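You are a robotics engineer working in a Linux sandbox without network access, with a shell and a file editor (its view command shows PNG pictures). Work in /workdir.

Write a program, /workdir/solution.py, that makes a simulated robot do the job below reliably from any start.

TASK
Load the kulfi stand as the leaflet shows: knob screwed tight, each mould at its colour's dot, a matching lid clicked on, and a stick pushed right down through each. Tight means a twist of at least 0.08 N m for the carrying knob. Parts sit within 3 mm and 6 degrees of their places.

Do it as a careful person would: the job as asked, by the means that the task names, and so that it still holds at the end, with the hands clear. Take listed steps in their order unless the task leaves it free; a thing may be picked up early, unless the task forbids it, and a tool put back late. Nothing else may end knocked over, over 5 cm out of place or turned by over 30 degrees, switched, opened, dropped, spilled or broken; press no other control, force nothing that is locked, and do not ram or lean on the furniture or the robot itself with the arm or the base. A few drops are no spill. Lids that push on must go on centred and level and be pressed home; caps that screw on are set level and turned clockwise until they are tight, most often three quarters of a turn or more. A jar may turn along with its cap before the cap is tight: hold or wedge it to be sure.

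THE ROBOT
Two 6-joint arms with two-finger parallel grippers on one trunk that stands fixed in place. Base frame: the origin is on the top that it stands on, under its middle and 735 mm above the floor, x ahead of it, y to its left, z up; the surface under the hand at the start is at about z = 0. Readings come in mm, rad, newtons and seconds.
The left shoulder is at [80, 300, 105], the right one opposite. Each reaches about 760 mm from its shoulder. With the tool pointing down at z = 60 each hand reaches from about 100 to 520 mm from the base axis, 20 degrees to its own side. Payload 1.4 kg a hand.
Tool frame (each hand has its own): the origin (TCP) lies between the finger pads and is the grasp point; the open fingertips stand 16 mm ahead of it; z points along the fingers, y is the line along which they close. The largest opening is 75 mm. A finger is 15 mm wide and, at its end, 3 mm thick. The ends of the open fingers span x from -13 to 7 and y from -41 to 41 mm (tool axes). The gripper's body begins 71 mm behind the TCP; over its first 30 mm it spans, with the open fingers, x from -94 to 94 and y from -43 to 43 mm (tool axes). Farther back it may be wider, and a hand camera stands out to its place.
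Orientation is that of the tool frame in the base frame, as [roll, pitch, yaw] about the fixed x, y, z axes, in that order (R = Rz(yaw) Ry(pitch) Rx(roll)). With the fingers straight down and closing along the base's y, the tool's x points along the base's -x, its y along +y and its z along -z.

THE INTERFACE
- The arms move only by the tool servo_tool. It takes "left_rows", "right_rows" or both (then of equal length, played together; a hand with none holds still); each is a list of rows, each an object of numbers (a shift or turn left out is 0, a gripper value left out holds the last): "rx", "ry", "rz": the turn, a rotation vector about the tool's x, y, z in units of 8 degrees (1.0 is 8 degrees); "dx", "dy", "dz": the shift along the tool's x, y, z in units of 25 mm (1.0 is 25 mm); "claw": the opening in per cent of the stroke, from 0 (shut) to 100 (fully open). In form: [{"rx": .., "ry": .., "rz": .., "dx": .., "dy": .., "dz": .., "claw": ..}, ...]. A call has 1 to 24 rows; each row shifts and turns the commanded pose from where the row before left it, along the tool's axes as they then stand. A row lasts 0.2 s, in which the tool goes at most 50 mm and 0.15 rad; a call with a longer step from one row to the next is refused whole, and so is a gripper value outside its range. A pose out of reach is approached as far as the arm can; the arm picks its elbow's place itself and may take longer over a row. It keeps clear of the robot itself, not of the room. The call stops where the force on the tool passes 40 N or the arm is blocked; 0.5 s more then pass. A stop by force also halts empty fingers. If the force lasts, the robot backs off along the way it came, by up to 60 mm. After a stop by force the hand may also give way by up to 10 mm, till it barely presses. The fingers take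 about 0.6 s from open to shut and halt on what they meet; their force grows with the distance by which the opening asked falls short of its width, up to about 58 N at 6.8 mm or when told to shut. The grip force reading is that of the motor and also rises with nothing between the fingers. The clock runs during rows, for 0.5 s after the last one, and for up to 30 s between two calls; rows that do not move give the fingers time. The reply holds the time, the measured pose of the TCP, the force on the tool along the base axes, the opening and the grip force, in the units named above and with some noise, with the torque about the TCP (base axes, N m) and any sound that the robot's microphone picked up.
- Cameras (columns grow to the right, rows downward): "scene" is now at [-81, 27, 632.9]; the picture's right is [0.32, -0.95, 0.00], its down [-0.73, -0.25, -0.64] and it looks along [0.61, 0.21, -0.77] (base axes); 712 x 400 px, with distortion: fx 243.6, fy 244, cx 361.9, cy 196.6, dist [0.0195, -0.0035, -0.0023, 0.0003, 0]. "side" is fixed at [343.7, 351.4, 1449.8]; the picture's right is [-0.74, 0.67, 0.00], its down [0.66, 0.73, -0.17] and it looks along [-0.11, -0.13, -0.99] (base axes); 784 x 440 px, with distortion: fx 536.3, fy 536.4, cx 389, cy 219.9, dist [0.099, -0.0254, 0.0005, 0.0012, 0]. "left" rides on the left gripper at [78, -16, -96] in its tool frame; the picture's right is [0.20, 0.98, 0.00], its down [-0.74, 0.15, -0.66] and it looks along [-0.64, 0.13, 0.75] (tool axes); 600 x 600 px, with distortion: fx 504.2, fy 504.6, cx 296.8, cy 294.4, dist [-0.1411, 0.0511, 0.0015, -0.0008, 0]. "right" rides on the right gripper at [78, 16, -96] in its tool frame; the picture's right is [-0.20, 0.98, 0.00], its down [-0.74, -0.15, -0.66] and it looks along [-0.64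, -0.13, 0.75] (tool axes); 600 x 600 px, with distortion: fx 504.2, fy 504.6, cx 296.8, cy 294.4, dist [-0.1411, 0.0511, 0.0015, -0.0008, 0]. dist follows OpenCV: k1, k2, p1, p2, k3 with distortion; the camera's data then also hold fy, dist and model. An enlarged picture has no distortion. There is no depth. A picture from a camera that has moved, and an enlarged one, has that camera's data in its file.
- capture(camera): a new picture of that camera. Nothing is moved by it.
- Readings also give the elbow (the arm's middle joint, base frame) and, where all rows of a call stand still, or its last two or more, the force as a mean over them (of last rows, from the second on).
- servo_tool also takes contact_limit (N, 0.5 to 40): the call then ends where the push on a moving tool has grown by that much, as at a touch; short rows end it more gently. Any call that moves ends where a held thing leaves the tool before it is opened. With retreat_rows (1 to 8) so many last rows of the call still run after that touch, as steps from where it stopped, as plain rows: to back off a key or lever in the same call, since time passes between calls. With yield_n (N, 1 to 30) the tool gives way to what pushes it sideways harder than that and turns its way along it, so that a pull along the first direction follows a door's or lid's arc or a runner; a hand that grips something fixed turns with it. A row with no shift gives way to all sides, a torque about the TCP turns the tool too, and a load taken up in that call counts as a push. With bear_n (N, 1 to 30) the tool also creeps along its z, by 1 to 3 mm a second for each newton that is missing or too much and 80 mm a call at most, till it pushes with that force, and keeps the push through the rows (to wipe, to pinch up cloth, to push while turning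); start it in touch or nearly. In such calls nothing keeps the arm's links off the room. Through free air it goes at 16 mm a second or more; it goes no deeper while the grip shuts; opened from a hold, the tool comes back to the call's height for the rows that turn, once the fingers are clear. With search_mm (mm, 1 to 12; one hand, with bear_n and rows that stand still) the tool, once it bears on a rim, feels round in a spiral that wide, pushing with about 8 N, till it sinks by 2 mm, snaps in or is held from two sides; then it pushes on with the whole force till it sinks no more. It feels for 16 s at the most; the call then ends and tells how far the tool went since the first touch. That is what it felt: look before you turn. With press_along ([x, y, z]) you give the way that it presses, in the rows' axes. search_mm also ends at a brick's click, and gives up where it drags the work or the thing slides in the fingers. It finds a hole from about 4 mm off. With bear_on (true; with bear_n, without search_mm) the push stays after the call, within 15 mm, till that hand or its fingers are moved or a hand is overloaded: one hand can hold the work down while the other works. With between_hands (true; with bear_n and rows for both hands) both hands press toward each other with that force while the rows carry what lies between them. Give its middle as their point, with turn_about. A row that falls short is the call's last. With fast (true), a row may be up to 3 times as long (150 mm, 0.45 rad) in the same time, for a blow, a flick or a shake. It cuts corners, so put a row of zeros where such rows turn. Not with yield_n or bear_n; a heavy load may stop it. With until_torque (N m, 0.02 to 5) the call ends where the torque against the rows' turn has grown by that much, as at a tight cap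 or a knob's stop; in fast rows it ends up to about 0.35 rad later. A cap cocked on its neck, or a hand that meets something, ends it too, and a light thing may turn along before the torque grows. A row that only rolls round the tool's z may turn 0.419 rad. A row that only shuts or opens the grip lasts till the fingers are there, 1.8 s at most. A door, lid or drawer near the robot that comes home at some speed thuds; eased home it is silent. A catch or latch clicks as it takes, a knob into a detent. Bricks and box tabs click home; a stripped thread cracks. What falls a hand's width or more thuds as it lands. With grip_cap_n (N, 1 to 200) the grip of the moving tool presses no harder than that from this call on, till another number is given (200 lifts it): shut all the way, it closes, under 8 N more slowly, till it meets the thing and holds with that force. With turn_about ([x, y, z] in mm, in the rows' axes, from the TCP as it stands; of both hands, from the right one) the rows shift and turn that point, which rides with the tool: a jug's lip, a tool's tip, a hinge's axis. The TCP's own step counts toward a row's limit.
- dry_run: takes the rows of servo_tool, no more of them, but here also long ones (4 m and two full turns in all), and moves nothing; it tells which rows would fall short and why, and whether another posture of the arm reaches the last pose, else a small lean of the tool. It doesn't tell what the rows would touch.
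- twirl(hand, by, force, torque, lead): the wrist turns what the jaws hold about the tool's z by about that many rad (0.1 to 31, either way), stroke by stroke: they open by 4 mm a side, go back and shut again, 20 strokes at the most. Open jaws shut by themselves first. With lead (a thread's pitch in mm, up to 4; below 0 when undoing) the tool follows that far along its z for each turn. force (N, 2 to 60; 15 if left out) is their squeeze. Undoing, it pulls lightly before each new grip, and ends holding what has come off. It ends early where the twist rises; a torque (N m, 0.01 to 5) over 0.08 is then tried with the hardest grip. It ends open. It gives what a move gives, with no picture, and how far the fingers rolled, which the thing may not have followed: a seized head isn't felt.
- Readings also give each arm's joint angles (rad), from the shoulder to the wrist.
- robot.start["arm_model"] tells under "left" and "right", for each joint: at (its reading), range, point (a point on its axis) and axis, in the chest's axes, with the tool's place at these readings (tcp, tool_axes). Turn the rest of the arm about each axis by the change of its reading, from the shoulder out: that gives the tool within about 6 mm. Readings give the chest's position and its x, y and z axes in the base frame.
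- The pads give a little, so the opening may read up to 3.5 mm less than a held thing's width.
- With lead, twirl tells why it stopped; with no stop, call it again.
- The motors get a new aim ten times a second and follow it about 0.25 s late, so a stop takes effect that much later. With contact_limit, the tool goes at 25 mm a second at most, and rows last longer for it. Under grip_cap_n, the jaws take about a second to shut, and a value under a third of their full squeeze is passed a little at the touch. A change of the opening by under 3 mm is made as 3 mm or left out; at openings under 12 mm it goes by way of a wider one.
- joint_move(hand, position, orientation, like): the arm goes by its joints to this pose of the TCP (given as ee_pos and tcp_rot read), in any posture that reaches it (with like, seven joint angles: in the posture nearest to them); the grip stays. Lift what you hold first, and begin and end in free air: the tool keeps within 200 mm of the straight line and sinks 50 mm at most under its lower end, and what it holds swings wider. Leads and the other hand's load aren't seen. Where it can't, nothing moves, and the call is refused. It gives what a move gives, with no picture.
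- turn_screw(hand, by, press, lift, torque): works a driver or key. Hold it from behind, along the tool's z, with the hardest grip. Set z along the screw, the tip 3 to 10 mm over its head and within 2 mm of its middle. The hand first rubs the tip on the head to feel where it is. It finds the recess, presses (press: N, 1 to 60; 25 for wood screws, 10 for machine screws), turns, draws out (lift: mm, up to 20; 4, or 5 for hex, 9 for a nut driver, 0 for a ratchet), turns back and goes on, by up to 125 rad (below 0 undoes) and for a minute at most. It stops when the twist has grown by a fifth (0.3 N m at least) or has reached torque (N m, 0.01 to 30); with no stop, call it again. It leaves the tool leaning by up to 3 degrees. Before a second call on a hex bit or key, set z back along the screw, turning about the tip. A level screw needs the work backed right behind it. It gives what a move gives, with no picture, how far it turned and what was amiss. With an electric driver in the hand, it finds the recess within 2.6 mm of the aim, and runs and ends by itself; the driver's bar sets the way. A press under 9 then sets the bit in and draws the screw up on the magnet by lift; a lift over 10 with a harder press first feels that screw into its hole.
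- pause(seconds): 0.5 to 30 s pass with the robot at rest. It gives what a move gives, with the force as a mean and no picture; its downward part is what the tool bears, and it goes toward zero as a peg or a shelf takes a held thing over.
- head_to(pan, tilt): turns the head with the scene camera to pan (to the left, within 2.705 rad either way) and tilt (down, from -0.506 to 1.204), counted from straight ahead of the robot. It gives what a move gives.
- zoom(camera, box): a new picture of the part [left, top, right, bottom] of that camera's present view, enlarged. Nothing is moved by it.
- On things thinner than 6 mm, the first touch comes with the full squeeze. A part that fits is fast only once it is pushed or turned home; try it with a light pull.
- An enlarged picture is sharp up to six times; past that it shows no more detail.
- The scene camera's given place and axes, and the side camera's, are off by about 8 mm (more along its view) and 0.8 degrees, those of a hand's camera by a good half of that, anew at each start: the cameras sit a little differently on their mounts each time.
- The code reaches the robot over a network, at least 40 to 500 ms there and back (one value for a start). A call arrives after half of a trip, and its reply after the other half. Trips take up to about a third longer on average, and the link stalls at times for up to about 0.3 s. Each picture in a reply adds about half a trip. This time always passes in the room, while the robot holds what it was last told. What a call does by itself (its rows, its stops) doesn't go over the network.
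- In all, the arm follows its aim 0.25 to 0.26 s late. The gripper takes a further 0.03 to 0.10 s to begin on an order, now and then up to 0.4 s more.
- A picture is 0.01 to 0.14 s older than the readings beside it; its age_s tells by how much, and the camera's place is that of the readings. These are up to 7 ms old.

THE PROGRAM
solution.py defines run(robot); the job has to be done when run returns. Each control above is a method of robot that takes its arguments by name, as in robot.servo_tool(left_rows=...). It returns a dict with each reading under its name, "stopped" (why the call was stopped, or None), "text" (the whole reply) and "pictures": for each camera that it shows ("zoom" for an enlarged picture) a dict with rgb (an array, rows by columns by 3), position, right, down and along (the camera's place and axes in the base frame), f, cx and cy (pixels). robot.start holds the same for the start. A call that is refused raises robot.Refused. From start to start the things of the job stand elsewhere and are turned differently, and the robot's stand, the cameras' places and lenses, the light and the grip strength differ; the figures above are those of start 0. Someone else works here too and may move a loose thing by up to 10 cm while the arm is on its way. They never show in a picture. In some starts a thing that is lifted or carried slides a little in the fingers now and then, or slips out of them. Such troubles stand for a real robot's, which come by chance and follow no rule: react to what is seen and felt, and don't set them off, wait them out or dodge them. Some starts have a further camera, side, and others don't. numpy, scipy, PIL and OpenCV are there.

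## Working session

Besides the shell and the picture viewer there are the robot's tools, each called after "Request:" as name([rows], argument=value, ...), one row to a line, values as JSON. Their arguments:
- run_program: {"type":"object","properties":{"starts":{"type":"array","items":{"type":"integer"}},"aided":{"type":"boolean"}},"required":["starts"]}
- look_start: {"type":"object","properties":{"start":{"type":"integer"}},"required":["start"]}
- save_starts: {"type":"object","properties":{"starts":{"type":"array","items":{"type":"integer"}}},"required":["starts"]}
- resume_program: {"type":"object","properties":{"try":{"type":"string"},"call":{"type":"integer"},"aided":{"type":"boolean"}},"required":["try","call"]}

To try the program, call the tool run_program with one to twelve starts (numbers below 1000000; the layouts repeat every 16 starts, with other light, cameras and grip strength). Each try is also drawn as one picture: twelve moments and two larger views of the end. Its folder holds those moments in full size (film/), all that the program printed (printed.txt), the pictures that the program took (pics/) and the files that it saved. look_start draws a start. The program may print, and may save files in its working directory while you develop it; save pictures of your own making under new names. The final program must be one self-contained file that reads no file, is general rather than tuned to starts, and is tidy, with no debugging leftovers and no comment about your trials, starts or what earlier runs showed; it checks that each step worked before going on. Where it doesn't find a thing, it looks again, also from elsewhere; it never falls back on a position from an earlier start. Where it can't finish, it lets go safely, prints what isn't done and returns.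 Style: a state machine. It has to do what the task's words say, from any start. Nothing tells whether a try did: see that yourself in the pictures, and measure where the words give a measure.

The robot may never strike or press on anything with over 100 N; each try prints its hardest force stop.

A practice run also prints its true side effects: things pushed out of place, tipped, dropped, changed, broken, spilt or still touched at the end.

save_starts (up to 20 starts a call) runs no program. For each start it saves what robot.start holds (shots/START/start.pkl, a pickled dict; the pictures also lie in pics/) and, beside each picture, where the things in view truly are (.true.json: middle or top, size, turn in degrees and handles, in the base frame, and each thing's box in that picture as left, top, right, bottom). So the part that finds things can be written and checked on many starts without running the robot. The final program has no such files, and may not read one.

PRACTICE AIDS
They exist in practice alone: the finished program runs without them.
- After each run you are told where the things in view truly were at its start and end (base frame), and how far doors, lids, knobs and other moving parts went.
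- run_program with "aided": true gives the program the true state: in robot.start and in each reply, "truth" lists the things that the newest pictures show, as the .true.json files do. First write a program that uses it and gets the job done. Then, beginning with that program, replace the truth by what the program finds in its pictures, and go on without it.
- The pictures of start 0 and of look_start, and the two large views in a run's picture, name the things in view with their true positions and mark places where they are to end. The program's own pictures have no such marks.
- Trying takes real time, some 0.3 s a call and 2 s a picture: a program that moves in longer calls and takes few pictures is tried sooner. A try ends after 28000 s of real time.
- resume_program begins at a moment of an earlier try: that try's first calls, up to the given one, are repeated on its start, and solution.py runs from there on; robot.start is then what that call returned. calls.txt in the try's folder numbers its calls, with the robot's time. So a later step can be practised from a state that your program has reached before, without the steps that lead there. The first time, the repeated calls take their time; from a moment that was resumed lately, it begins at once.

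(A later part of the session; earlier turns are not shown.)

```bash
cd /workdir && cat src/g_look.py
```

```text
# ---------------------------------------------------------------- finding things

COUNTS = {KNOB: 1, MOULD: 6, LID: 6, STICK: 6}


def resting_ways(shape, usual):
    """(axes, height of the middle) for the ways in which a part stands, or else may lie."""
    if usual:
        levels = (0, BOARD) if shape is LID else (BOARD,) if shape is STICK else (BOARD, 0)
        return [(np.eye(3), level + shape.height / 2) for level in levels]
    tilt, height, count = {LID: (25, 19, 8), MOULD: (83.5, 22, 24), KNOB: (72, 17, 16), STICK: (90, HOLDER + 3.5, 48)}[shape]
    return [(turn(heading(angle) * tilt * DEG), height) for angle in np.arange(count) * 2 * np.pi / count]


def directions(count):
    """Unit vectors that are spread evenly all round."""
    z = np.linspace(1, -1, 2 * count + 1)[1::2, None]
    return heading(np.arange(count) * np.pi * (3 - 5 ** 0.5)) * np.sqrt(1 - z ** 2) + UP * z


class Eyes:
    """Finds, measures and keeps track of the stand and the parts."""

    def __init__(self, robot, room, arms):
        self.robot, self.room, self.arms = robot, room, arms
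        self.head = Head(robot)
        self.calibration = Calibration(room, [*arms, self.head])

    def stand_in(self, view, centre, radius):
        """The stand as the view shows it, turned to match what is known of it."""
        pose = find_stand(view, centre, radius)
        if pose and self.room.stand and pose.frame[:, 0] @ self.room.stand.frame[:, 0] < 0:
            pose.frame = pose.frame @ turn(UP * np.pi)
        SHOW(view, [(STAND, pose)], 'stand')  #dev
        return pose

    def register(self, arm, point, size=170):
        """Measure the stand with all that is fitted in it from where the hand is now; returns the view.

        The joints have some play, so only what one picture shows is exactly placed against each other.
        """
        room, view = self.room, arm.look(point, size)
        lines = [visible_outline(view, STAND, room.stand, room.cover(STAND))]
        lines += [visible_outline(view, part.shape, part.pose, room.cover(part)) for part in room.parts if part.done]
        whole, moved = Lines(lines, point), upright((0, 0, 0))
        for yaw in (0, -4, 4, -8, 8, -12, -16, -20, -25):
            if moved.support < (0.45 if abs(yaw) < 5 else 0.35):
                rotation = turn(UP * yaw * DEG)
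                guess = Pose(room.stand.origin - rotation @ room.stand.origin, rotation)
                found = best_fit(view, whole, guess, (2.5, 1.5, 0.05 * DEG, 0.4 * DEG), enough=0.6)
                moved = max(moved, found, key=lambda pose: pose.support)
        SHOW(view, [(whole, moved)], f'register yaw {moved.frame[1, 0] / DEG:.2f}', None, upright((0, 0, 0)))  #dev
        if moved.support < 0.35:
            raise Trouble("the stand is not as it was")
        room.shift_stand(moved)
        return view

    def relocate(self):
        """Look from the head whether the stand has been moved."""
        room = self.room
        view = self.head.look(room.stand.origin, 420)
        pose = self.stand_in(view, room.stand.origin, 130)
        if pose and (gap(pose.origin, room.stand.origin) > 6 or angle_between(pose.frame, room.stand.frame) > 5 * DEG):
            rotation = turn(UP * np.arctan2(*(pose.frame @ room.stand.frame.T)[1::-1, 0]))
            room.shift_stand(Pose((pose.origin - rotation @ room.stand.origin) * [1, 1, 0], rotation))

    def audit(self, views):
        """Measure the topmost part at each place of the stand, and look for the next one in its seat."""
        room = self.room
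        for ring in range(POST + 1):
            shapes = (KNOB,) if ring == POST else (MOULD, LID, STICK)
            stack = [part for shape in shapes if (part := room.in_ring(shape, ring))]
            if stack:
                self.reassess(views, stack[-1])
            for shape in shapes[len(stack):][:1]:
                if all(part.done for part in stack) and self.missing(shape) > 0:
                    colour = STAND.COLOURS[ring] if shape.colour == "any" else shape.colour
                    self.look_in_seat(views, Part(shape, colour, room.seat(shape, ring), ring))

    def look_in_seat(self, views, part):
        """Admit a part that has fallen into its place, or part of the way."""
        seat = part.pose
        for rise in range(0, 30 if part.shape is not STICK else 90, 4):
            part.pose = seat.raised(rise)
            found = [pose for view in views if (pose := self.witness(view, part))]
            if len(found) > 1 and (part.shape is not STICK or any(self.shows_end(view, found[0]) for view in views)):
                part.pose = max(found, key=lambda pose: pose.support)
                return self.admit(part)

    def reassess(self, views, part):
        """Measure a part in the stand; it is lost if the views should show it and don't."""
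        spread = (2, 1.5, 1 * DEG) if part.done else (4, 5, 4 * DEG)
        views = [view for view in views if self.in_sight(view, part, 0.6)]
        found = [pose for view in views if (pose := self.measure(view, part, 5, spread))]
        if found:
            fits = [Part(part.shape, part.colour, aligned(pose, part.pose.frame), part.ring) for pose in found]
            best = max(fits, key=lambda fit: (self.room.sits(fit, 1), fit.pose.support))
            LOG('audit', str(part), len(found), self.room.offset(best))  #dev
            if not (part.done and self.room.sits(best, 2)):
                part.pose, part.done = best.pose, False
            if self.room.offset(part)[0] > 9:
                part.ring, part.home = None, False
        elif len(views) > 1 and not part.done:
            part.lose()

    def cover(self, shape, pose, *ignore):
        """What hides a part; one that stands as high as the boards may be in a holder."""
        racked = shape in (MOULD, STICK) and abs(pose.origin[2] - BOARD) < 6 and lean(pose.axis) < 10 * DEG
        return self.room.cover(*ignore, below=HOLDER if racked else -np.inf)

    def measure(self, view, part, radius, spread, sinks=(0,)):
        """The part's pose if the view shows it within radius of its place, or lower by one of sinks."""
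        guess = part.pose
        hidden = self.cover(part.shape, guess, part)
        places = np.vstack([grid_around(guess.origin - UP * sink, radius, 2.0) for sink in sinks])
        scores = scan(view, view.mask(part.shape.colour), part.shape, guess.frame, places, hidden)

        def fitted(start):
            """A merit and a pose; a stick keeps its place along its length unless one of its ends shows."""
            found = best_fit(view, part.shape, start, spread, hidden)
            if part.shape is STICK and not self.shows_end(view, found, part):
                return found.support - 0.15, replace(found, origin=found.at((guess.origin - found.origin) @ found.axis))
            return found.support, found

        (merit, pose), lead = fitted(guess), places[scores.argmax()]
        if scores.max() > 0.1 and merit < 0.93 and np.linalg.norm(lead - pose.origin) > 2:
            pose = max((merit, pose), fitted(Pose(lead, guess.frame)), key=lambda pair: pair[0])[1]
        colour = self.colour(view, part.shape, pose)
        enough = 0.38 if part.shape is STICK and fallen(pose) else 0.5
        good = pose.support > enough if colour == part.colour else pose.support > 0.75 and colour is None
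        SHOW(view, [(part.shape, pose)], f'{part} {good}', hidden, guess)  #dev
        return pose if good else None

    def in_sight(self, view, part, share=0.85):
        points = part.pose.world(part.shape.hull)
        points = points[part.pose.local(points)[:, 2] > part.shape.height - 30]
        return (view.shows(points) & ~self.room.cover(part)(points, view.eye)).mean() > share

    def review(self, view, shapes, radius):
        """Measure the loose parts that the view should show, and return those that it does."""
        seen = []
        for part in self.room.parts:
            if part.shape in shapes and part.ring is None and not part.lost and self.in_sight(view, part):
                pose = self.measure(view, part, radius, self.resting(part, 10))
                part.lost = pose is None
                if pose:
                    part.pose = pose
                    seen.append(part)
        return seen

    @staticmethod
    def resting(part, level):
        """How far a resting part may be from where it is thought to be, for a fit."""
        if part.shape is STICK:
            return level, 1.5, 1.5 * DEG
        return level, level, (1.5 if lean(part.pose.axis) < 7 * DEG else 4) * DEG

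    @staticmethod
    def colour(view, shape, pose):
        skin = pose.world(shape.skin)
        skin = skin[view.shows(skin)]
        names = FLAVOURS if shape.colour == "any" else [shape.colour]
        shares = {name: view.paint(name, skin).sum() / max(len(skin), 1) for name in names}
        best = max(shares, key=shares.get)
        return best if shares[best] > 0.3 else None

    def shows_end(self, view, pose, *ignore):
        """Whether a stick ends where it should; the edges of other wooden things run on."""
        points, tangents = visible_outline(view, STICK, pose, self.cover(STICK, pose, *ignore))
        edges = view.nearest_edges(view.project(points), view.normals(points, tangents), np.ones(len(points)))[1]
        heights = pose.local(points)[:, 2]
        return any(end.sum() > 5 and edges[end].mean() > 0.7 for end in (heights < 2.4, heights > STICK.height - 2.4))

    def missing(self, shape):
        return COUNTS[shape] - sum(not part.lost for part in self.room.all(shape))

    def overview(self):
        """Pictures of the whole table from the head."""
        return [self.head.look(np.array([270.0, y, 40]), 360) for y in (-330, -110, 110, 340)]

    def explained(self, view, shape):
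        """The pixels that known parts of this shape's sort of colour take up."""
        mask = np.zeros(view.rgb.shape[:2], np.float32)
        for part in self.room.parts:
            hull = part.pose.world(part.shape.hull)
            if not part.lost and part.shape.colour == shape.colour and view.covers(hull).any():
                cv2.fillConvexPoly(mask, cv2.convexHull(view.project(hull).clip(-2000, 2000).astype(np.int32)), 1)
        return mask

    def unexplained(self, view, shape, colour, near=None):
        """The pixels that have this colour in full, and that no known part accounts for.

        Given a point that it is near, wood counts only where it is as thin as a stick.
        """
        mask = view.mask(f"full {colour}" if shape.colour == "any" else colour)
        if shape is STICK and near is not None:
            width = int(15 * view.focal / max(view.depth(near), 80)) + 1
            mask = cv2.morphologyEx(mask, cv2.MORPH_TOPHAT, np.ones((width, width))) * (1 - view.mask("full orange"))
        return mask * (1 - self.explained(view, shape))

    def resting_leads(self, views, shape, usual):
        """The likeliest poses of unknown parts that rest on a level top, each with the view that shows it best."""
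        cells = np.stack(np.meshgrid(np.arange(40, 500, 2.5), np.arange(-520, 620, 2.5), [0.0]), -1).reshape(-1, 3)
        cells, leads = cells[self.room.fence(cells) > -5], []
        if shape is STICK and not usual:
            cells = cells[self.room.distance(cells + 20 * UP, [STAND, *self.room.parts]) < 0]
        masks = [self.unexplained(view, shape, shape.colour) for view in views]
        steep = [np.flatnonzero(view.covers(cells + 25 * UP, -60) & (unit(view.eye - cells)[:, 2] > 0.5)) for view in views]
        for frame, height in resting_ways(shape, usual) if len(cells) else ():
            origin = UP * height - frame @ shape.middle
            places, hidden = cells + origin, self.cover(shape, Pose(origin, frame))
            scores = np.zeros((len(views), len(places)))
            for score, view, mask, shown in zip(scores, views, masks, steep):
                if len(shown):
                    score[shown] = scan(view, mask, shape, frame, places[shown], hidden)
            total = np.sort(scores, 0)[-3:].clip(0).sum(0) * (scores.max(0) > 0.26)
            for _ in range(16 if usual else 5):
                best = total.argmax()
                if total[best] > 0:
                    leads.append((total[best], Pose(places[best], frame), views[scores[:, best].argmax()]))
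                    total[np.linalg.norm(places - places[best], axis=1) < 9 + shape.radius / 2] = 0
        spread = (2, 1.5, 1.5 * DEG) if shape is STICK and usual else (8, 6, (2 if usual else 12) * DEG)
        for _, guess, view in sorted(leads, key=lambda lead: -lead[0])[:40]:
            if not self.taken(view, shape, guess):
                pose = best_fit(view, shape, guess, spread, self.cover(shape, guess))
                if pose.support > 0.5:
                    yield pose, view, spread

    def stray_leads(self, views, shape, colour, centre):
        """Poses at any lean and height near the centre, where a part would fill unexplained colour in the views."""
        cells = np.vstack([grid_around(centre * [1, 1, 0] + UP * z, 130, 4.0) for z in range(4, 170, 4)])
        solid, maps, votes = self.room.distance(cells, beyond=2.0) < 1, [], []
        views = [view for view in views if view.covers(cells[::50]).mean() > 0.2]
        for view in views:
            sign = self.unexplained(view, shape, colour, centre) + view.mask(colour) - 1
            maps.append((sign, view.depth_map(cells, solid, 4.0)))
            blur = view.focal / view.depth(centre) * shape.radius / 3
            votes.append(view.read(cv2.GaussianBlur(sign + sign.clip(0), (0, 0), blur), maps[-1][1], cells))
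        total = np.sum(votes, 0) * (np.sum(np.array(votes) > 0.3, 0) > 1) * (self.room.fence(cells) > 0)
        cells, leads = cells[np.argsort(-total)[:min(400, (total > 0).sum())]], []
        points = (shape.hull - shape.middle)[::len(shape.hull) // 23] * 0.9

        def filling(middles, frame):
            score, spots = 0, middles[..., None, :] + points @ frame.T
            for view, (sign, depths) in zip(views, maps):
                facing = abs(unit(view.eye - centre) @ frame[:, 2])
                area = np.pi * shape.radius * facing + 2 * shape.height * np.sqrt(1 - facing ** 2)
                score += area * view.read(sign, depths, spots).mean(-1)
            return score * (spots[..., 2].min(-1) > -4)

        for axis in directions(800 if shape is STICK else 160) if len(cells) else ():
            if axis[2] > 0 or shape is not STICK:
                frame = swing(UP, axis)
                scores = filling(cells, frame)
                leads.append((scores.max(), Pose(cells[scores.argmax()] - frame @ shape.middle, frame)))
        spread, hidden = (8, 8, 15 * DEG), self.room.cover()
        guesses = [guess for score, guess in sorted(leads, key=lambda lead: -lead[0])[:8] if score > 0]
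        for shift in (-8, -4, 4, 8) * (shape is STICK):
            guesses += [Pose(guess.at(shift), guess.frame) for guess in guesses[:2]]
        if shape is not STICK:
            guesses += [flipped(shape, guess) for guess in guesses[:4]]
        poses = [fit(views, shape, guess, spread, hidden, (5, 4, 3, 2.5, 1.8, 1.2, 0.8, 0.6)) for guess in guesses]
        poses.sort(key=lambda pose: -filling(pose.world(shape.middle), pose.frame) * (pose.support + (shape is STICK)))
        for pose in poses[:4]:
            if pose.support > 0.25:
                yield pose, max(views, key=lambda view: len(visible_outline(view, shape, pose, hidden)[0])), spread

    def witness(self, view, part):
        """The part's pose as the view shows it, if enough of it is in view and near its place."""
        shape, pose = part.shape, part.pose
        shown = visible_outline(view, shape, pose, self.cover(shape, pose))[0]
        if len(shown) < 0.45 * len(shape.outline(pose.local(view.eye))[0]):
            return None
        found = self.measure(view, part, 5, (2, 1.5, 1 * DEG))
        if not found or np.linalg.norm(found.world(shape.middle) - pose.world(shape.middle)) > 8:
            return None
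        if shape is STICK:
            core = view.project(found.at(np.c_[10:111:10]))
            if fallen(found) and sample(self.unexplained(view, shape, "wood", found.origin), core).mean() > 0.55:
                return found
            return found if found.support > 0.72 and sample(self.explained(view, shape), core[4:]).mean() < 0.55 else None
        return found if found.support > 0.62 else None

    def discover(self, shape, leads, views, needed=2):
        """Add the leads that are borne out from enough places; returns where others may lie."""
        hints = []
        while self.missing(shape) > 0 and (lead := next(leads, None)):
            pose, view, spread = lead
            part = Part(shape, self.colour(view, shape, pose), pose)
            if not part.colour or self.taken(view, shape, pose):
                continue
            witnesses = {other: found for other in views if (found := self.witness(other, part))}
            count = len({tuple(np.round(other.eye / 20)) for other in witnesses})
            if shape is STICK and not (fallen(pose) and count > 2 or any(self.shows_end(*w) for w in witnesses.items())):
                continue
            SHOW(view, [(shape, pose)], f'discover {part} {count}', self.cover(shape, pose))  #dev
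            if count >= needed:
                part.pose = fit(witnesses, shape, pose, spread, self.cover(shape, pose), (2.5, 1.8, 1.2, 0.8, 0.6))
                self.admit(part)
            elif count and all(gap(hint, pose.world(shape.middle)) > 25 for hint in hints):
                hints.append(pose.world(shape.middle))
        return hints

    def census(self, views, others=(), centre=None):
        """Add the missing parts that the views show, however they rest; returns places worth a look."""
        everything, hints = [*views, *others], []
        for stage in ("usual", "stray", "unusual"):
            for shape in COUNTS:
                if stage != "stray":
                    sources = [self.resting_leads(views, shape, stage == "usual")]
                else:
                    sources = [self.stray_leads(everything, shape, colour, centre)
                               for colour in self.lacking(shape) if centre is not None]
                hints += [(shape, hint) for leads in sources for hint in self.discover(shape, leads, everything)]
        return [place for shape, place in hints if self.missing(shape) > 0] + self.glimpses(views)

    def lacking(self, shape):
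        """The colours in which a part of this shape is missing."""
        colours = FLAVOURS if shape.colour == "any" else [shape.colour]
        found = [part.colour for part in self.room.all(shape) if not part.lost]
        return [colour for colour in colours if found.count(colour) < COUNTS[shape] / len(colours)]

    def glimpses(self, views):
        """Places where the views show some of the colour of a missing lid or mould."""
        cells, room = self.room.cells() + 20 * UP, self.room
        if self.missing(LID) <= 0 and self.missing(MOULD) <= 0:
            return []
        seen = sum(cv2.erode(sample(self.unexplained(view, LID, "any"), view.project(cells)), np.ones((4, 4)))
                   * (unit(view.eye - cells)[..., 2] > 0.5) for view in views)
        seen *= (room.fence(cells) > 15) & (room.distance(cells, room.holders) > 12)
        count, _, stats, centres = cv2.connectedComponentsWithStats((seen > 0.5).astype(np.uint8))
        largest = sorted(range(1, count), key=lambda i: -stats[i, cv2.CC_STAT_AREA])[:3]
        return [cells[int(centres[i, 1]), int(centres[i, 0])] for i in largest]

    def complete(self):
        return all(self.missing(shape) <= 0 for shape in COUNTS)

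    def taken(self, view, shape, pose):
        """Whether known parts fill this place, or cover it in the view."""
        core = np.array([pose.at(shape.height * share) for share in (0.35, 0.5, 0.75)])
        if self.room.distance(core, self.room.holders).min() < min(shape.radius - 4, 3):
            return True
        return self.room.cover()(pose.world(shape.skin), view.eye).mean() > 0.5

    def admit(self, found):
        """Take a newly found part for a lost one of its kind, or add it."""
        alike = [part for part in self.room.all(found.shape) if part.colour == found.colour]
        lost = [part for part in alike if part.lost]
        if lost:
            part = min(lost, key=lambda part: gap(part.pose.origin, found.pose.origin))
            part.pose, part.ring, part.lost, part.done = found.pose, found.ring, False, False
        elif len(alike) < (2 if found.colour in FLAVOURS else COUNTS[found.shape]):
            self.room.parts.append(found)

    def vantage(self, arm, point, azimuth, tilt=15 * DEG, height=175.0):
        """Bring the hand camera to where it sees the point well, from about this direction."""
        turns, tilts, rays, heights = (a.ravel() for a in np.meshgrid(
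            np.arange(-120, 121, 15) * DEG, np.arange(-10, 46, 5) * DEG, np.array([16, 21, 27, 34]) * DEG,
            height + np.array([-70, -35, 0, 20, 45])))
        frames = tool_frame(azimuth + turns, tilts)
        lens, aside = frames @ arm.mount.origin, np.full(len(rays), -arm.mount.origin[1] / 200)
        sights = np.einsum("nij,nj->ni", frames, np.column_stack([-np.sin(rays), aside, np.cos(rays)]))
        tcp = point - lens + sights * ((heights + lens[:, 2] - point[2]) / sights[:, 2])[:, None]
        q, slack = arm.postures(tcp, frames)
        cost = (np.abs(turns) + 2 * np.abs(tilts - tilt) + 2 * np.abs(rays - 21 * DEG)) / DEG + np.abs(heights - height) / 2
        able = np.flatnonzero(slack > 0.06)
        able = able[np.argsort(cost[able])][:600]
        able = able[arm.clearance(q[able], arm.STROKE) > 18] if len(able) else able
        if not len(able):
            return False
        blind = arm.sight(tcp[able], frames[able], point + 25 * UP, [STAND]) < 3
        arm.travel(q[able[np.argmin(cost[able] + 60 * blind)]], None if arm.load else arm.STROKE)
        return True
```

```bash
cd /workdir && cat src/c_vis.py
```

```text
# ---------------------------------------------------------------- pictures

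def camera_pose(picture):
    axes = np.column_stack([picture["right"], picture["down"], picture["along"]])
    return np.array(picture["position"], float), Rotation.from_matrix(axes).as_matrix()


def sample(image, pixels):
    """The image's values at an array of sub-pixel places; zero outside."""
    flat = np.clip(pixels, -9, 9999).reshape(-1, 2).astype(np.float32)
    grid = np.pad(flat, ((0, -len(flat) % 256 or 256), (0, 0))).reshape(-1, 256, 2)
    values = cv2.remap(image, grid, None, cv2.INTER_LINEAR)
    return values.reshape(grid.size // 2, -1)[:len(flat)].reshape(pixels.shape[:-1] + image.shape[2:])


def edge_field(image, blur):
    """Edge strength over the grain, as a vector at twice the edge normal's angle."""
    image = cv2.GaussianBlur(image, (0, 0), blur)
    gx, gy = cv2.Scharr(image, -1, 1, 0) / 32, cv2.Scharr(image, -1, 0, 1) / 32
    field = np.dstack([(gx * gx - gy * gy).sum(2), (2 * gx * gy).sum(2)])
    size = np.sqrt(np.linalg.norm(field, axis=2, keepdims=True))
    return field / (size + 1e-3) / max(np.median(size), 0.35)


def doubled(normals):
    x, y = normals[..., 0], normals[..., 1]
    return np.stack([x * x - y * y, 2 * x * y], -1)


FINGER_Z = [-70, -50, -37, -20, 0, 16]
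FINGER_BACK, FINGER_FRONT = [-94, -64, -49, -35, -18.5, -5], [12, 11, 10, 8, 6.5, 6]
FINGER_THICK = [35, 33, 23, 10, 5, 3]


def behind_fingers(points, eye, opening):
    """Which points the fingers hide from eye, all in the tool frame."""
    z = np.arange(-70.0, 18, 3)
    share = (z - eye[2]) / np.maximum(points[..., 2:] - eye[2], 1e-6)
    x = eye[0] + share * (points[..., :1] - eye[0])
    y = np.abs(eye[1] + share * (points[..., 1:2] - eye[1])) - opening / 2
    inside = ((x > np.interp(z, FINGER_Z, FINGER_BACK) - 2) & (x < np.interp(z, FINGER_Z, FINGER_FRONT) + 2)
              & ((y > 0) | (z < -69)) & (y < np.interp(z, FINGER_Z, FINGER_THICK) + 2))
    return (inside & (share < 0.97)).any(-1)


class View:
    """An undistorted picture with its camera's pose, its edges and its colours."""

    def __init__(self, picture, eye, frame, balance, hides=None):
        self.rgb = np.ascontiguousarray(picture["rgb"])
        self.focal, self.centre = picture["f"], np.array([picture["cx"], picture["cy"]])
        self.eye, self.frame, self.hides = eye, frame, hides
        self.balance, self.masks, self.coarse = balance, {}, {}
        self.edges = (edge_field(self.tones(), 1.0) * 32).astype(np.int16)

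    def tones(self):
        return np.sqrt(self.rgb.astype(np.float32) * 255)

    def depth(self, points):
        return np.maximum((points - self.eye) @ self.frame[:, 2], 1.0)

    def project(self, points):
        across = (points - self.eye) @ self.frame[:, :2]
        return across / self.depth(points)[..., None] * self.focal + self.centre

    def covers(self, points, border=3):
        pixels = self.project(points)
        size = np.array(self.rgb.shape[1::-1])
        return ((pixels > border) & (pixels < size - 1 - border)).all(-1)

    def shows(self, points):
        """Which points are in the picture and not behind the fingers."""
        seen = self.covers(points)
        return seen if self.hides is None else seen & ~self.hides(points)

    def normals(self, points, tangents):
        along = self.project(points + 0.05 * tangents) - self.project(points)
        return unit(along[..., ::-1] * [1, -1] + 1e-12)

    def mask(self, colour):
        """How well each pixel has this colour, from 0 to 1."""
        if colour.endswith("any"):
            return np.max([self.mask(colour.replace("any", name)) for name in FLAVOURS], 0)
        if colour not in self.masks:
            smooth = cv2.GaussianBlur(self.rgb, (0, 0), 1.0).astype(np.float32) / 255
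            smooth *= self.balance.astype(np.float32) ** (1 - np.minimum.reduce(cv2.split(smooth))[..., None] ** 4)
            hue, saturation, value = cv2.split(cv2.cvtColor(smooth, cv2.COLOR_RGB2HSV))
            masks = {"black": np.clip((0.42 - value) / 0.12, 0, 1) * (saturation * value < 0.09)}
            for name, (middle, width, palest, darkest) in TINTS.items():
                off = np.abs(np.abs(np.abs(hue - middle) - 180) - 180)
                masks[name] = np.clip((width - off) / 6, 0, 1) * np.clip((saturation - palest) / 0.12, 0, 1) * (value > darkest)
            self.masks = {name: (mask * 255).astype(np.uint8) for name, mask in masks.items()}
        return self.masks[colour] / np.float32(255)

    def paint(self, colour, points):
        return sample(self.mask(colour), self.project(points))

    def depth_map(self, cells, solid, step):
        """For each pixel the depth of the nearest solid one among cells step mm apart; zero at the fingers."""
        covered = self.covers(cells)
        cells, depths = cells[covered], np.full(self.rgb.shape[:2], 1e4, np.float32)
        column, row = self.project(cells).astype(int).T
        np.minimum.at(depths, (row, column), np.where(solid[covered], self.depth(cells), 1e4) * self.shows(cells))
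        size = 1 + int(step * self.focal / self.depth(cells).mean())
        return cv2.erode(depths, np.ones((size, size)))

    def read(self, image, depths, points):
        """The image's values at the points; zero where a point lies behind what the depth map holds."""
        pixels = self.project(points)
        return sample(image, pixels) * (self.depth(points) < sample(depths, pixels) + 8)

    def rough_edges(self, points, normals, grain):
        """Edge evidence from 0 to 1 for outlines that may be off by about grain mm."""
        level = max(0, int(round(2 * np.log2(grain * self.focal / self.depth(points).mean()))))
        shrink = 2 ** (-level / 2)
        if level not in self.coarse:
            small = cv2.resize(self.tones(), None, fx=shrink, fy=shrink, interpolation=cv2.INTER_AREA)
            field = edge_field(small, 0.8)
            self.coarse[level] = field / (np.linalg.norm(field, axis=2, keepdims=True) + 4)
        field = sample(self.coarse[level], (self.project(points) + 0.5) * shrink - 0.5)
        return (field * doubled(normals)).sum(-1)

    def nearest_edges(self, pixels, normals, reach):
        """For each outline point the offset along its normal to the likeliest edge, and a weight."""
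        steps = np.arange(-np.ceil(reach.max(initial=1)) - 2, np.ceil(reach.max(initial=1)) + 3)
        field = sample(self.edges, pixels[:, None] + normals[:, None] * steps[:, None]) / 32
        strength = (field * doubled(normals)[:, None]).sum(-1)
        before, middle, after = strength[:, :-2], strength[:, 1:-1], strength[:, 2:]
        peak = (middle >= before) & (middle > after) & (middle > 1.5)
        offset = steps[1:-1] + 0.5 * (before - after) / np.minimum(before - 2 * middle + after, -1e-6)
        nearness = np.exp(-0.5 * (offset / reach[:, None]) ** 2) * (np.abs(offset) < 1.5 * reach[:, None])
        merit = np.where(peak, middle / (np.abs(middle) + 6) * nearness, 0)
        best = np.arange(len(pixels)), merit.argmax(1)
        found = merit[best] > 0
        return np.where(found, offset[best], 0), found * np.clip((middle[best] - 1) / 4, 0, 1)


# ---------------------------------------------------------------- shapes

def circle(radius, height, count, centre=(0, 0, 0)):
    """Points and tangents of a level circle."""
    angles = np.arange(count) * 2 * np.pi / count
    return heading(angles) * radius + UP * height + centre, heading(angles + np.pi / 2)


class Turned:
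    """A part that is round about its z axis, given by the corners of its half section.

    rims are the corners that show as edges, sides the slopes that show as silhouettes,
    and skin two circles that have the part's colour.
    """

    spins = (0.0,)

    def __init__(self, name, colour, section, rims, sides, skin):
        self.name, self.colour, self.sides = name, colour, sides
        self.radius, self.height = np.max(section, 0)
        self.middle, self.envelope = UP * self.height / 2, np.vstack(sides).T[::-1]
        rings = [circle(r, h, int(np.clip(4 * r, 16, 64))) for r, h in rims]
        points, tangents = (np.vstack(part) for part in zip(*rings))
        self.points = points * self.bulge(points)
        ahead = points + 0.01 * tangents
        self.tangents = unit(ahead * self.bulge(ahead) - self.points)
        self.skin = np.vstack([circle(r, h, 6)[0] for r, h in skin])
        self.hull = np.vstack([circle(r, h, 4 + int(r / 2))[0] for (r0, h0), (r1, h1) in sides
                               for r, h in np.linspace((r0, h0), (r1, h1), 2 + int((h1 - h0) / 12))])
        solid = np.zeros((int(self.height * 10) + 21, int(self.radius * 10) + 11), np.uint8)
        corners = [(round(r * 10) if r else -9, round(h * 10) + 10) for r, h in section]
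        cv2.fillPoly(solid, [np.array(corners, np.int32)], 1)
        self.solid = cv2.erode(solid, np.ones((5, 5), np.uint8))

    def bulge(self, points):
        """The factors by which the real surface lies out from the round one."""
        return 1.0

    def distance(self, x, y, z):
        """Roughly how far points in the part's frame are from it."""
        radius = np.interp(z, *self.envelope)
        return np.maximum(np.hypot(x, y) - radius - 0.5, np.abs(z - self.height / 2) - self.height / 2)

    def contains(self, points):
        points = points / self.bulge(points)
        row = np.clip(points[..., 2] * 10 + 10.5, 0, self.solid.shape[0] - 1).astype(int)
        column = np.minimum(np.hypot(points[..., 0], points[..., 1]) * 10 + 0.5, self.solid.shape[1] - 1)
        return self.solid[row, column.astype(int)] > 0

    def outline(self, eye):
        """Points and tangents of the rims and silhouettes seen from eye, in the part's frame."""
        points, tangents = [self.points], [self.tangents]
        for (r0, h0), (r1, h1) in self.sides:
            cosine = (r0 + (r1 - r0) / (h1 - h0) * (eye[2] - h0)) / max(np.hypot(eye[0], eye[1]), 1e-6)
            count = max(4, int((h1 - h0) / 2))
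            for sign in (-1, 1) if abs(cosine) < 1 else ():
                out = heading(np.arctan2(eye[1], eye[0]) + sign * np.arccos(cosine))
                start, run = out * r0 + UP * h0, out * (r1 - r0) + UP * (h1 - h0)
                line = start + np.outer((np.arange(count) + 0.5) / count, run)
                points.append(line * self.bulge(line))
                tangents.append(np.tile(unit(run), (count, 1)))
        points, tangents = np.vstack(points), np.vstack(tangents)
        rays = points[:, None] + unit(eye - points)[:, None] * np.geomspace(0.6, 110, 24)[:, None]
        seen = ~self.contains(rays).any(1)
        return points[seen], tangents[seen]


class Lobed(Turned):
    """The knob, whose head has eight lobes."""

    spins = (0.0, 15 * DEG, 30 * DEG)

    def bulge(self, points):
        wave = np.cos(8 * np.arctan2(points[..., 1:2], points[..., :1])) * (points[..., 2:] > 17.5)
        return 1 + wave * [0.049, 0.049, 0]


class Lines:
    """A shape whose outline is the same from all sides."""

    name = "lines"  #dev
    spins = (0.0,)

    def __init__(self, lines, middle=(0, 0, 0)):
        self.points, self.tangents = (np.vstack(part) for part in zip(*lines))
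        self.middle = np.array(middle, float)

    def outline(self, eye):
        return self.points, self.tangents


class Stand(Lines):
    """The stand's deck: six dots and six rings, about the point where the post leaves it."""

    COLOURS = FLAVOURS * 2
    radius, height = 94.0, POST_TOP - DECK

    def __init__(self):
        spokes = heading(np.arange(6) * np.pi / 3)
        self.dots, self.rings = spokes * DOT_CIRCLE, spokes * RING_CIRCLE
        circles = [circle(9.45, 0, 36, dot) for dot in self.dots]
        circles += [circle(r, -0.5, 30, ring) for ring in self.rings for r in (19.3, 25.5)]
        super().__init__(circles + [circle(41.8, 0, 36), circle(93.7, -45, 48), circle(1.8, self.height, 12)])

    def distance(self, x, y, z):
        """Roughly how far points in the stand's frame are from its base, cups, rings, deck and post."""
        out, angle = np.hypot(x, y), (np.arctan2(y, x) + np.pi / 6) % (np.pi / 3) - np.pi / 6
        ring, level = np.hypot(out * np.cos(angle) - RING_CIRCLE, out * np.sin(angle)), np.abs(z + 3.5) - 2.5
        pieces = [(out - self.radius, z + 45), (np.abs(ring - 16) - 2, z + 36), (np.abs(ring - 22.4) - 3.2, level),
                  (out - 42, level), (out - 5, z - self.height)]
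        return np.max(pieces, 1).min(0)


class Fingers(Lines):
    """The silhouettes of the wide open fingertips, in the tool frame."""

    EDGES = [((-4, 0, 16), (4.8, 0, 16)), ((-6.2, 0, 14.8), (-22, 0, -4.2)), ((6, 3, 13.5), (6, 6.6, -9)),
             ((6, 1.1, 15.7), (6, 2.3, 15.7))]

    def __init__(self):
        lines = [np.linspace(a, b, 14) + [0, 37.45, 0] for a, b in self.EDGES]
        lines += [line * [1, -1, 1] for line in lines]
        super().__init__([(line, unit(np.gradient(line, axis=0))) for line in lines])


LID = Turned(
    "lid", "any",
    [(4.15, 11), (22, 11), (22, 0), (24.5, 0), (24.5, 13), (9, 13), (9, 18), (6.6, 18), (4.15, 15.5)],
    rims=[(24.5, 0), (24.5, 13), (9, 13), (9, 18), (6.6, 18), (4.15, 15.5)],
    sides=[((24.5, 0), (24.5, 13))], skin=[(14, 12), (21, 7)])
MOULD = Turned(
    "mould", "any",
    [(0, 0), (12.2, 0), (20.8, 74.5), (20.8, 90), (19.6, 90), (19.6, 88), (7.2, 88), (4.4, 85.1),
     (4.4, 10), (0, 10)],
    rims=[(12.2, 0), (20.8, 90), (19.6, 90), (19.5, 88), (7.2, 88), (4.4, 85.1)],
    sides=[((12.2, 0), (20.8, 74.5)), ((20.8, 74.5), (20.8, 90))], skin=[(16, 84), (12, 60)])
KNOB = Lobed(
    "knob", "black",
    [(0, 0), (8, 0), (8, 18), (14.35, 18), (14.35, 31), (11.45, 34), (0, 34)],
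    rims=[(8, 0), (14.35, 18), (14.35, 31), (11.45, 34)],
    sides=[((8, 0), (8, 17)), ((14.35, 18), (14.35, 31))], skin=[(9, 25), (4, 10)])
STICK = Turned(
    "stick", "wood",
    [(0, 0), (2.2, 0), (3.5, 2.5), (3.5, 112.5), (2.2, 115), (0, 115)],
    rims=[(2.2, 0), (2.2, 115)],
    sides=[((3.5, 2.5), (3.5, 112.5))], skin=[(1, 58), (1, 76), (1, 93), (1, 110)])
STAND = Stand()
FINGERS = Fingers()


@dataclass
class Pose:
    """Where a shape is: its origin, its axes, and how much of its outline the picture bore out."""

    origin: np.ndarray
    frame: np.ndarray
    support: float = 0.0

    @property
    def axis(self):
        return self.frame[:, 2]

    def at(self, height):
        return self.origin + self.axis * height

    def raised(self, height):
        return Pose(self.origin + UP * height, self.frame)

    def world(self, points):
        return points @ self.frame.T + self.origin

    def local(self, points):
        return (points - self.origin) @ self.frame


def carried(hold, tcp, frame):
    """The pose of a part that lies at hold in a tool with this pose."""
    return Pose(tcp + frame @ hold.origin, frame @ hold.frame, hold.support)


def aligned(pose, frame):
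    """The same place and axis as pose, with the spin about the axis taken from frame."""
    return Pose(pose.origin, swing(frame[:, 2], pose.axis) @ frame, pose.support)


def flipped(shape, pose):
    """The same place with the shape's ends swapped."""
    return Pose(pose.at(shape.height), pose.frame * [1, -1, -1], pose.support)


def fallen(pose):
    return lean(pose.axis) > 20 * DEG


def upright(origin):
    return Pose(np.array(origin, float), np.eye(3))


def visible_outline(view, shape, pose, hidden):
    points, tangents = shape.outline(pose.local(view.eye))
    points, tangents = pose.world(points), tangents @ pose.frame.T
    seen = view.shows(points)
    if hidden is not None:
        seen &= ~hidden(points, view.eye)
    return points[seen], tangents[seen]


def fit(views, shape, guess, spread, hidden=None, reaches=(2.5, 1.8, 1.2, 0.8, 0.5, 0.4), start=None):
    """Move a shape from the guess until its outline lies on the edges of the views.

    spread tells how far the guess is trusted: level and upward in mm, the lean and perhaps the yaw in rad.
    hidden(points, eye) tells which points other things cover.
    """
    trust = np.diag(1 / np.array([*spread, 1.0])[[0, 0, 1, 2, 2, 3]] ** 2)
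    pose = start or guess
    moved = np.r_[pose.world(shape.middle) - guess.world(shape.middle), np.cross(guess.axis, pose.axis)]
    for reach in reaches:
        pivot, columns = pose.world(shape.middle), []
        for view in views:
            points, tangents = visible_outline(view, shape, pose, hidden)
            if len(points) < 12:
                continue
            pixels, normals = view.project(points), view.normals(points, tangents)
            scale = view.focal / view.depth(points)
            offsets, weights = view.nearest_edges(pixels, normals, np.maximum(reach * scale, 1.2))
            inward = -(normals * (pixels - view.centre)).sum(1) / view.focal
            slopes = np.column_stack([normals, inward]) @ view.frame.T
            columns.append((np.hstack([slopes, np.cross(points - pivot, slopes)]),
                            offsets / scale, weights, np.maximum(0.3, 1 / scale)))
        if not columns:
            return Pose(guess.origin, guess.frame, 0.0)
        slopes, offsets, weights, tolerance = (np.concatenate(part) for part in zip(*columns))
        step = np.zeros(6)
        for _ in range(4):
            misses = (offsets - slopes @ step) / np.maximum(reach / 2, tolerance / 2)
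            weighted = slopes.T * (weights / (1 + misses ** 2) / (2 * tolerance) ** 2)
            step = np.linalg.solve(weighted @ slopes + trust, weighted @ offsets - trust @ moved)
        moved += step
        rotation = turn(step[3:])
        support = np.mean(weights * (np.abs(offsets - slopes @ step) < tolerance))
        pose = Pose(pivot + step[:3] + rotation @ (pose.origin - pivot), rotation @ pose.frame, support)
    return pose


def best_fit(view, shape, guess, spread, hidden=None, enough=0.85):
    """A fit that starts afresh from places near by while it may have caught neighbouring edges."""
    starts = [Pose(guess.origin, guess.frame @ turn(UP * spin)) for spin in shape.spins]
    best = max((fit([view], shape, start, spread, hidden) for start in starts), key=lambda p: p.support)
    outward = best.world(shape.middle) - view.eye
    for nudge in (view.frame[:, 1] * 1.4, outward * 0.04, view.frame[:, 0] * 1.4):
        for origin in (best.origin + nudge, best.origin - nudge):
            if 0.25 < best.support < enough:
                other = fit([view], shape, guess, spread, hidden, (1.2, 0.8, 0.6, 0.4), Pose(origin, best.frame))
                best = max(best, other, key=lambda p: p.support)
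    return best


def grid_around(centre, radius, step):
    line = np.arange(-np.ceil(radius / step), np.ceil(radius / step) + 1) * step
    x, y = (a.ravel() for a in np.meshgrid(line, line))
    return (np.column_stack([x, y, 0 * x]) + centre)[np.hypot(x, y) <= radius + step / 2]


def scan(view, mask, shape, frame, places, hidden):
    """A rough score from 0 to 1 for the shape with these axes and its origin at each place on the mask."""
    scores = np.zeros(len(places))
    skin = shape.skin @ frame.T
    likely = np.flatnonzero(sample(mask, view.project(places[:, None] + skin[::5])).max(1) > 0.3)
    likely = likely[sample(mask, view.project(places[likely, None] + skin)).mean(1) > 0.4]
    tiles = np.unique((places[likely, :2] - places[:, :2].min(0)) // 40, axis=0, return_inverse=True)[1]
    for tile in np.unique(tiles):
        members = likely[tiles.ravel() == tile]
        middle = Pose(places[members].mean(0), frame)
        points, tangents = visible_outline(view, shape, middle, hidden)
        if len(points) < 30:
            continue
        shifted = points + (places[members] - middle.origin)[:, None]
        evidence = view.rough_edges(shifted, view.normals(points, tangents), 1.2)
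        scores[members] = evidence.sum(1) / (len(points) + 20)
    return scores


def find_stand(view, centre, radius):
    """The stand's pose from its coloured dots, or None."""
    places = grid_around(np.array([centre[0], centre[1], DECK]), radius, 4.0)
    best, guess = 0.0, None
    for yaw in np.arange(0, np.pi, 8 * DEG):
        frame = turn(UP * yaw)
        score = np.zeros(len(places))
        for dot, colour in zip(STAND.dots @ frame.T, STAND.COLOURS):
            score += view.paint(colour, places[:, None] + dot + circle(5, 0, 3)[0]).mean(1)
            score -= view.paint(colour, places[:, None] + dot * [[0.3], [1.6]]).mean(1)
        if score.max() > best:
            best, guess = score.max(), Pose(places[score.argmax()], frame)
    if best < 2.2:
        return None
    pose = fit([view], STAND, guess, (30, 30, 8 * DEG, 8 * DEG), reaches=(5, 4, 3, 2.5, 2, 1.5, 1, 0.7, 0.5, 0.4))
    return pose if pose.support > 0.4 else None
```

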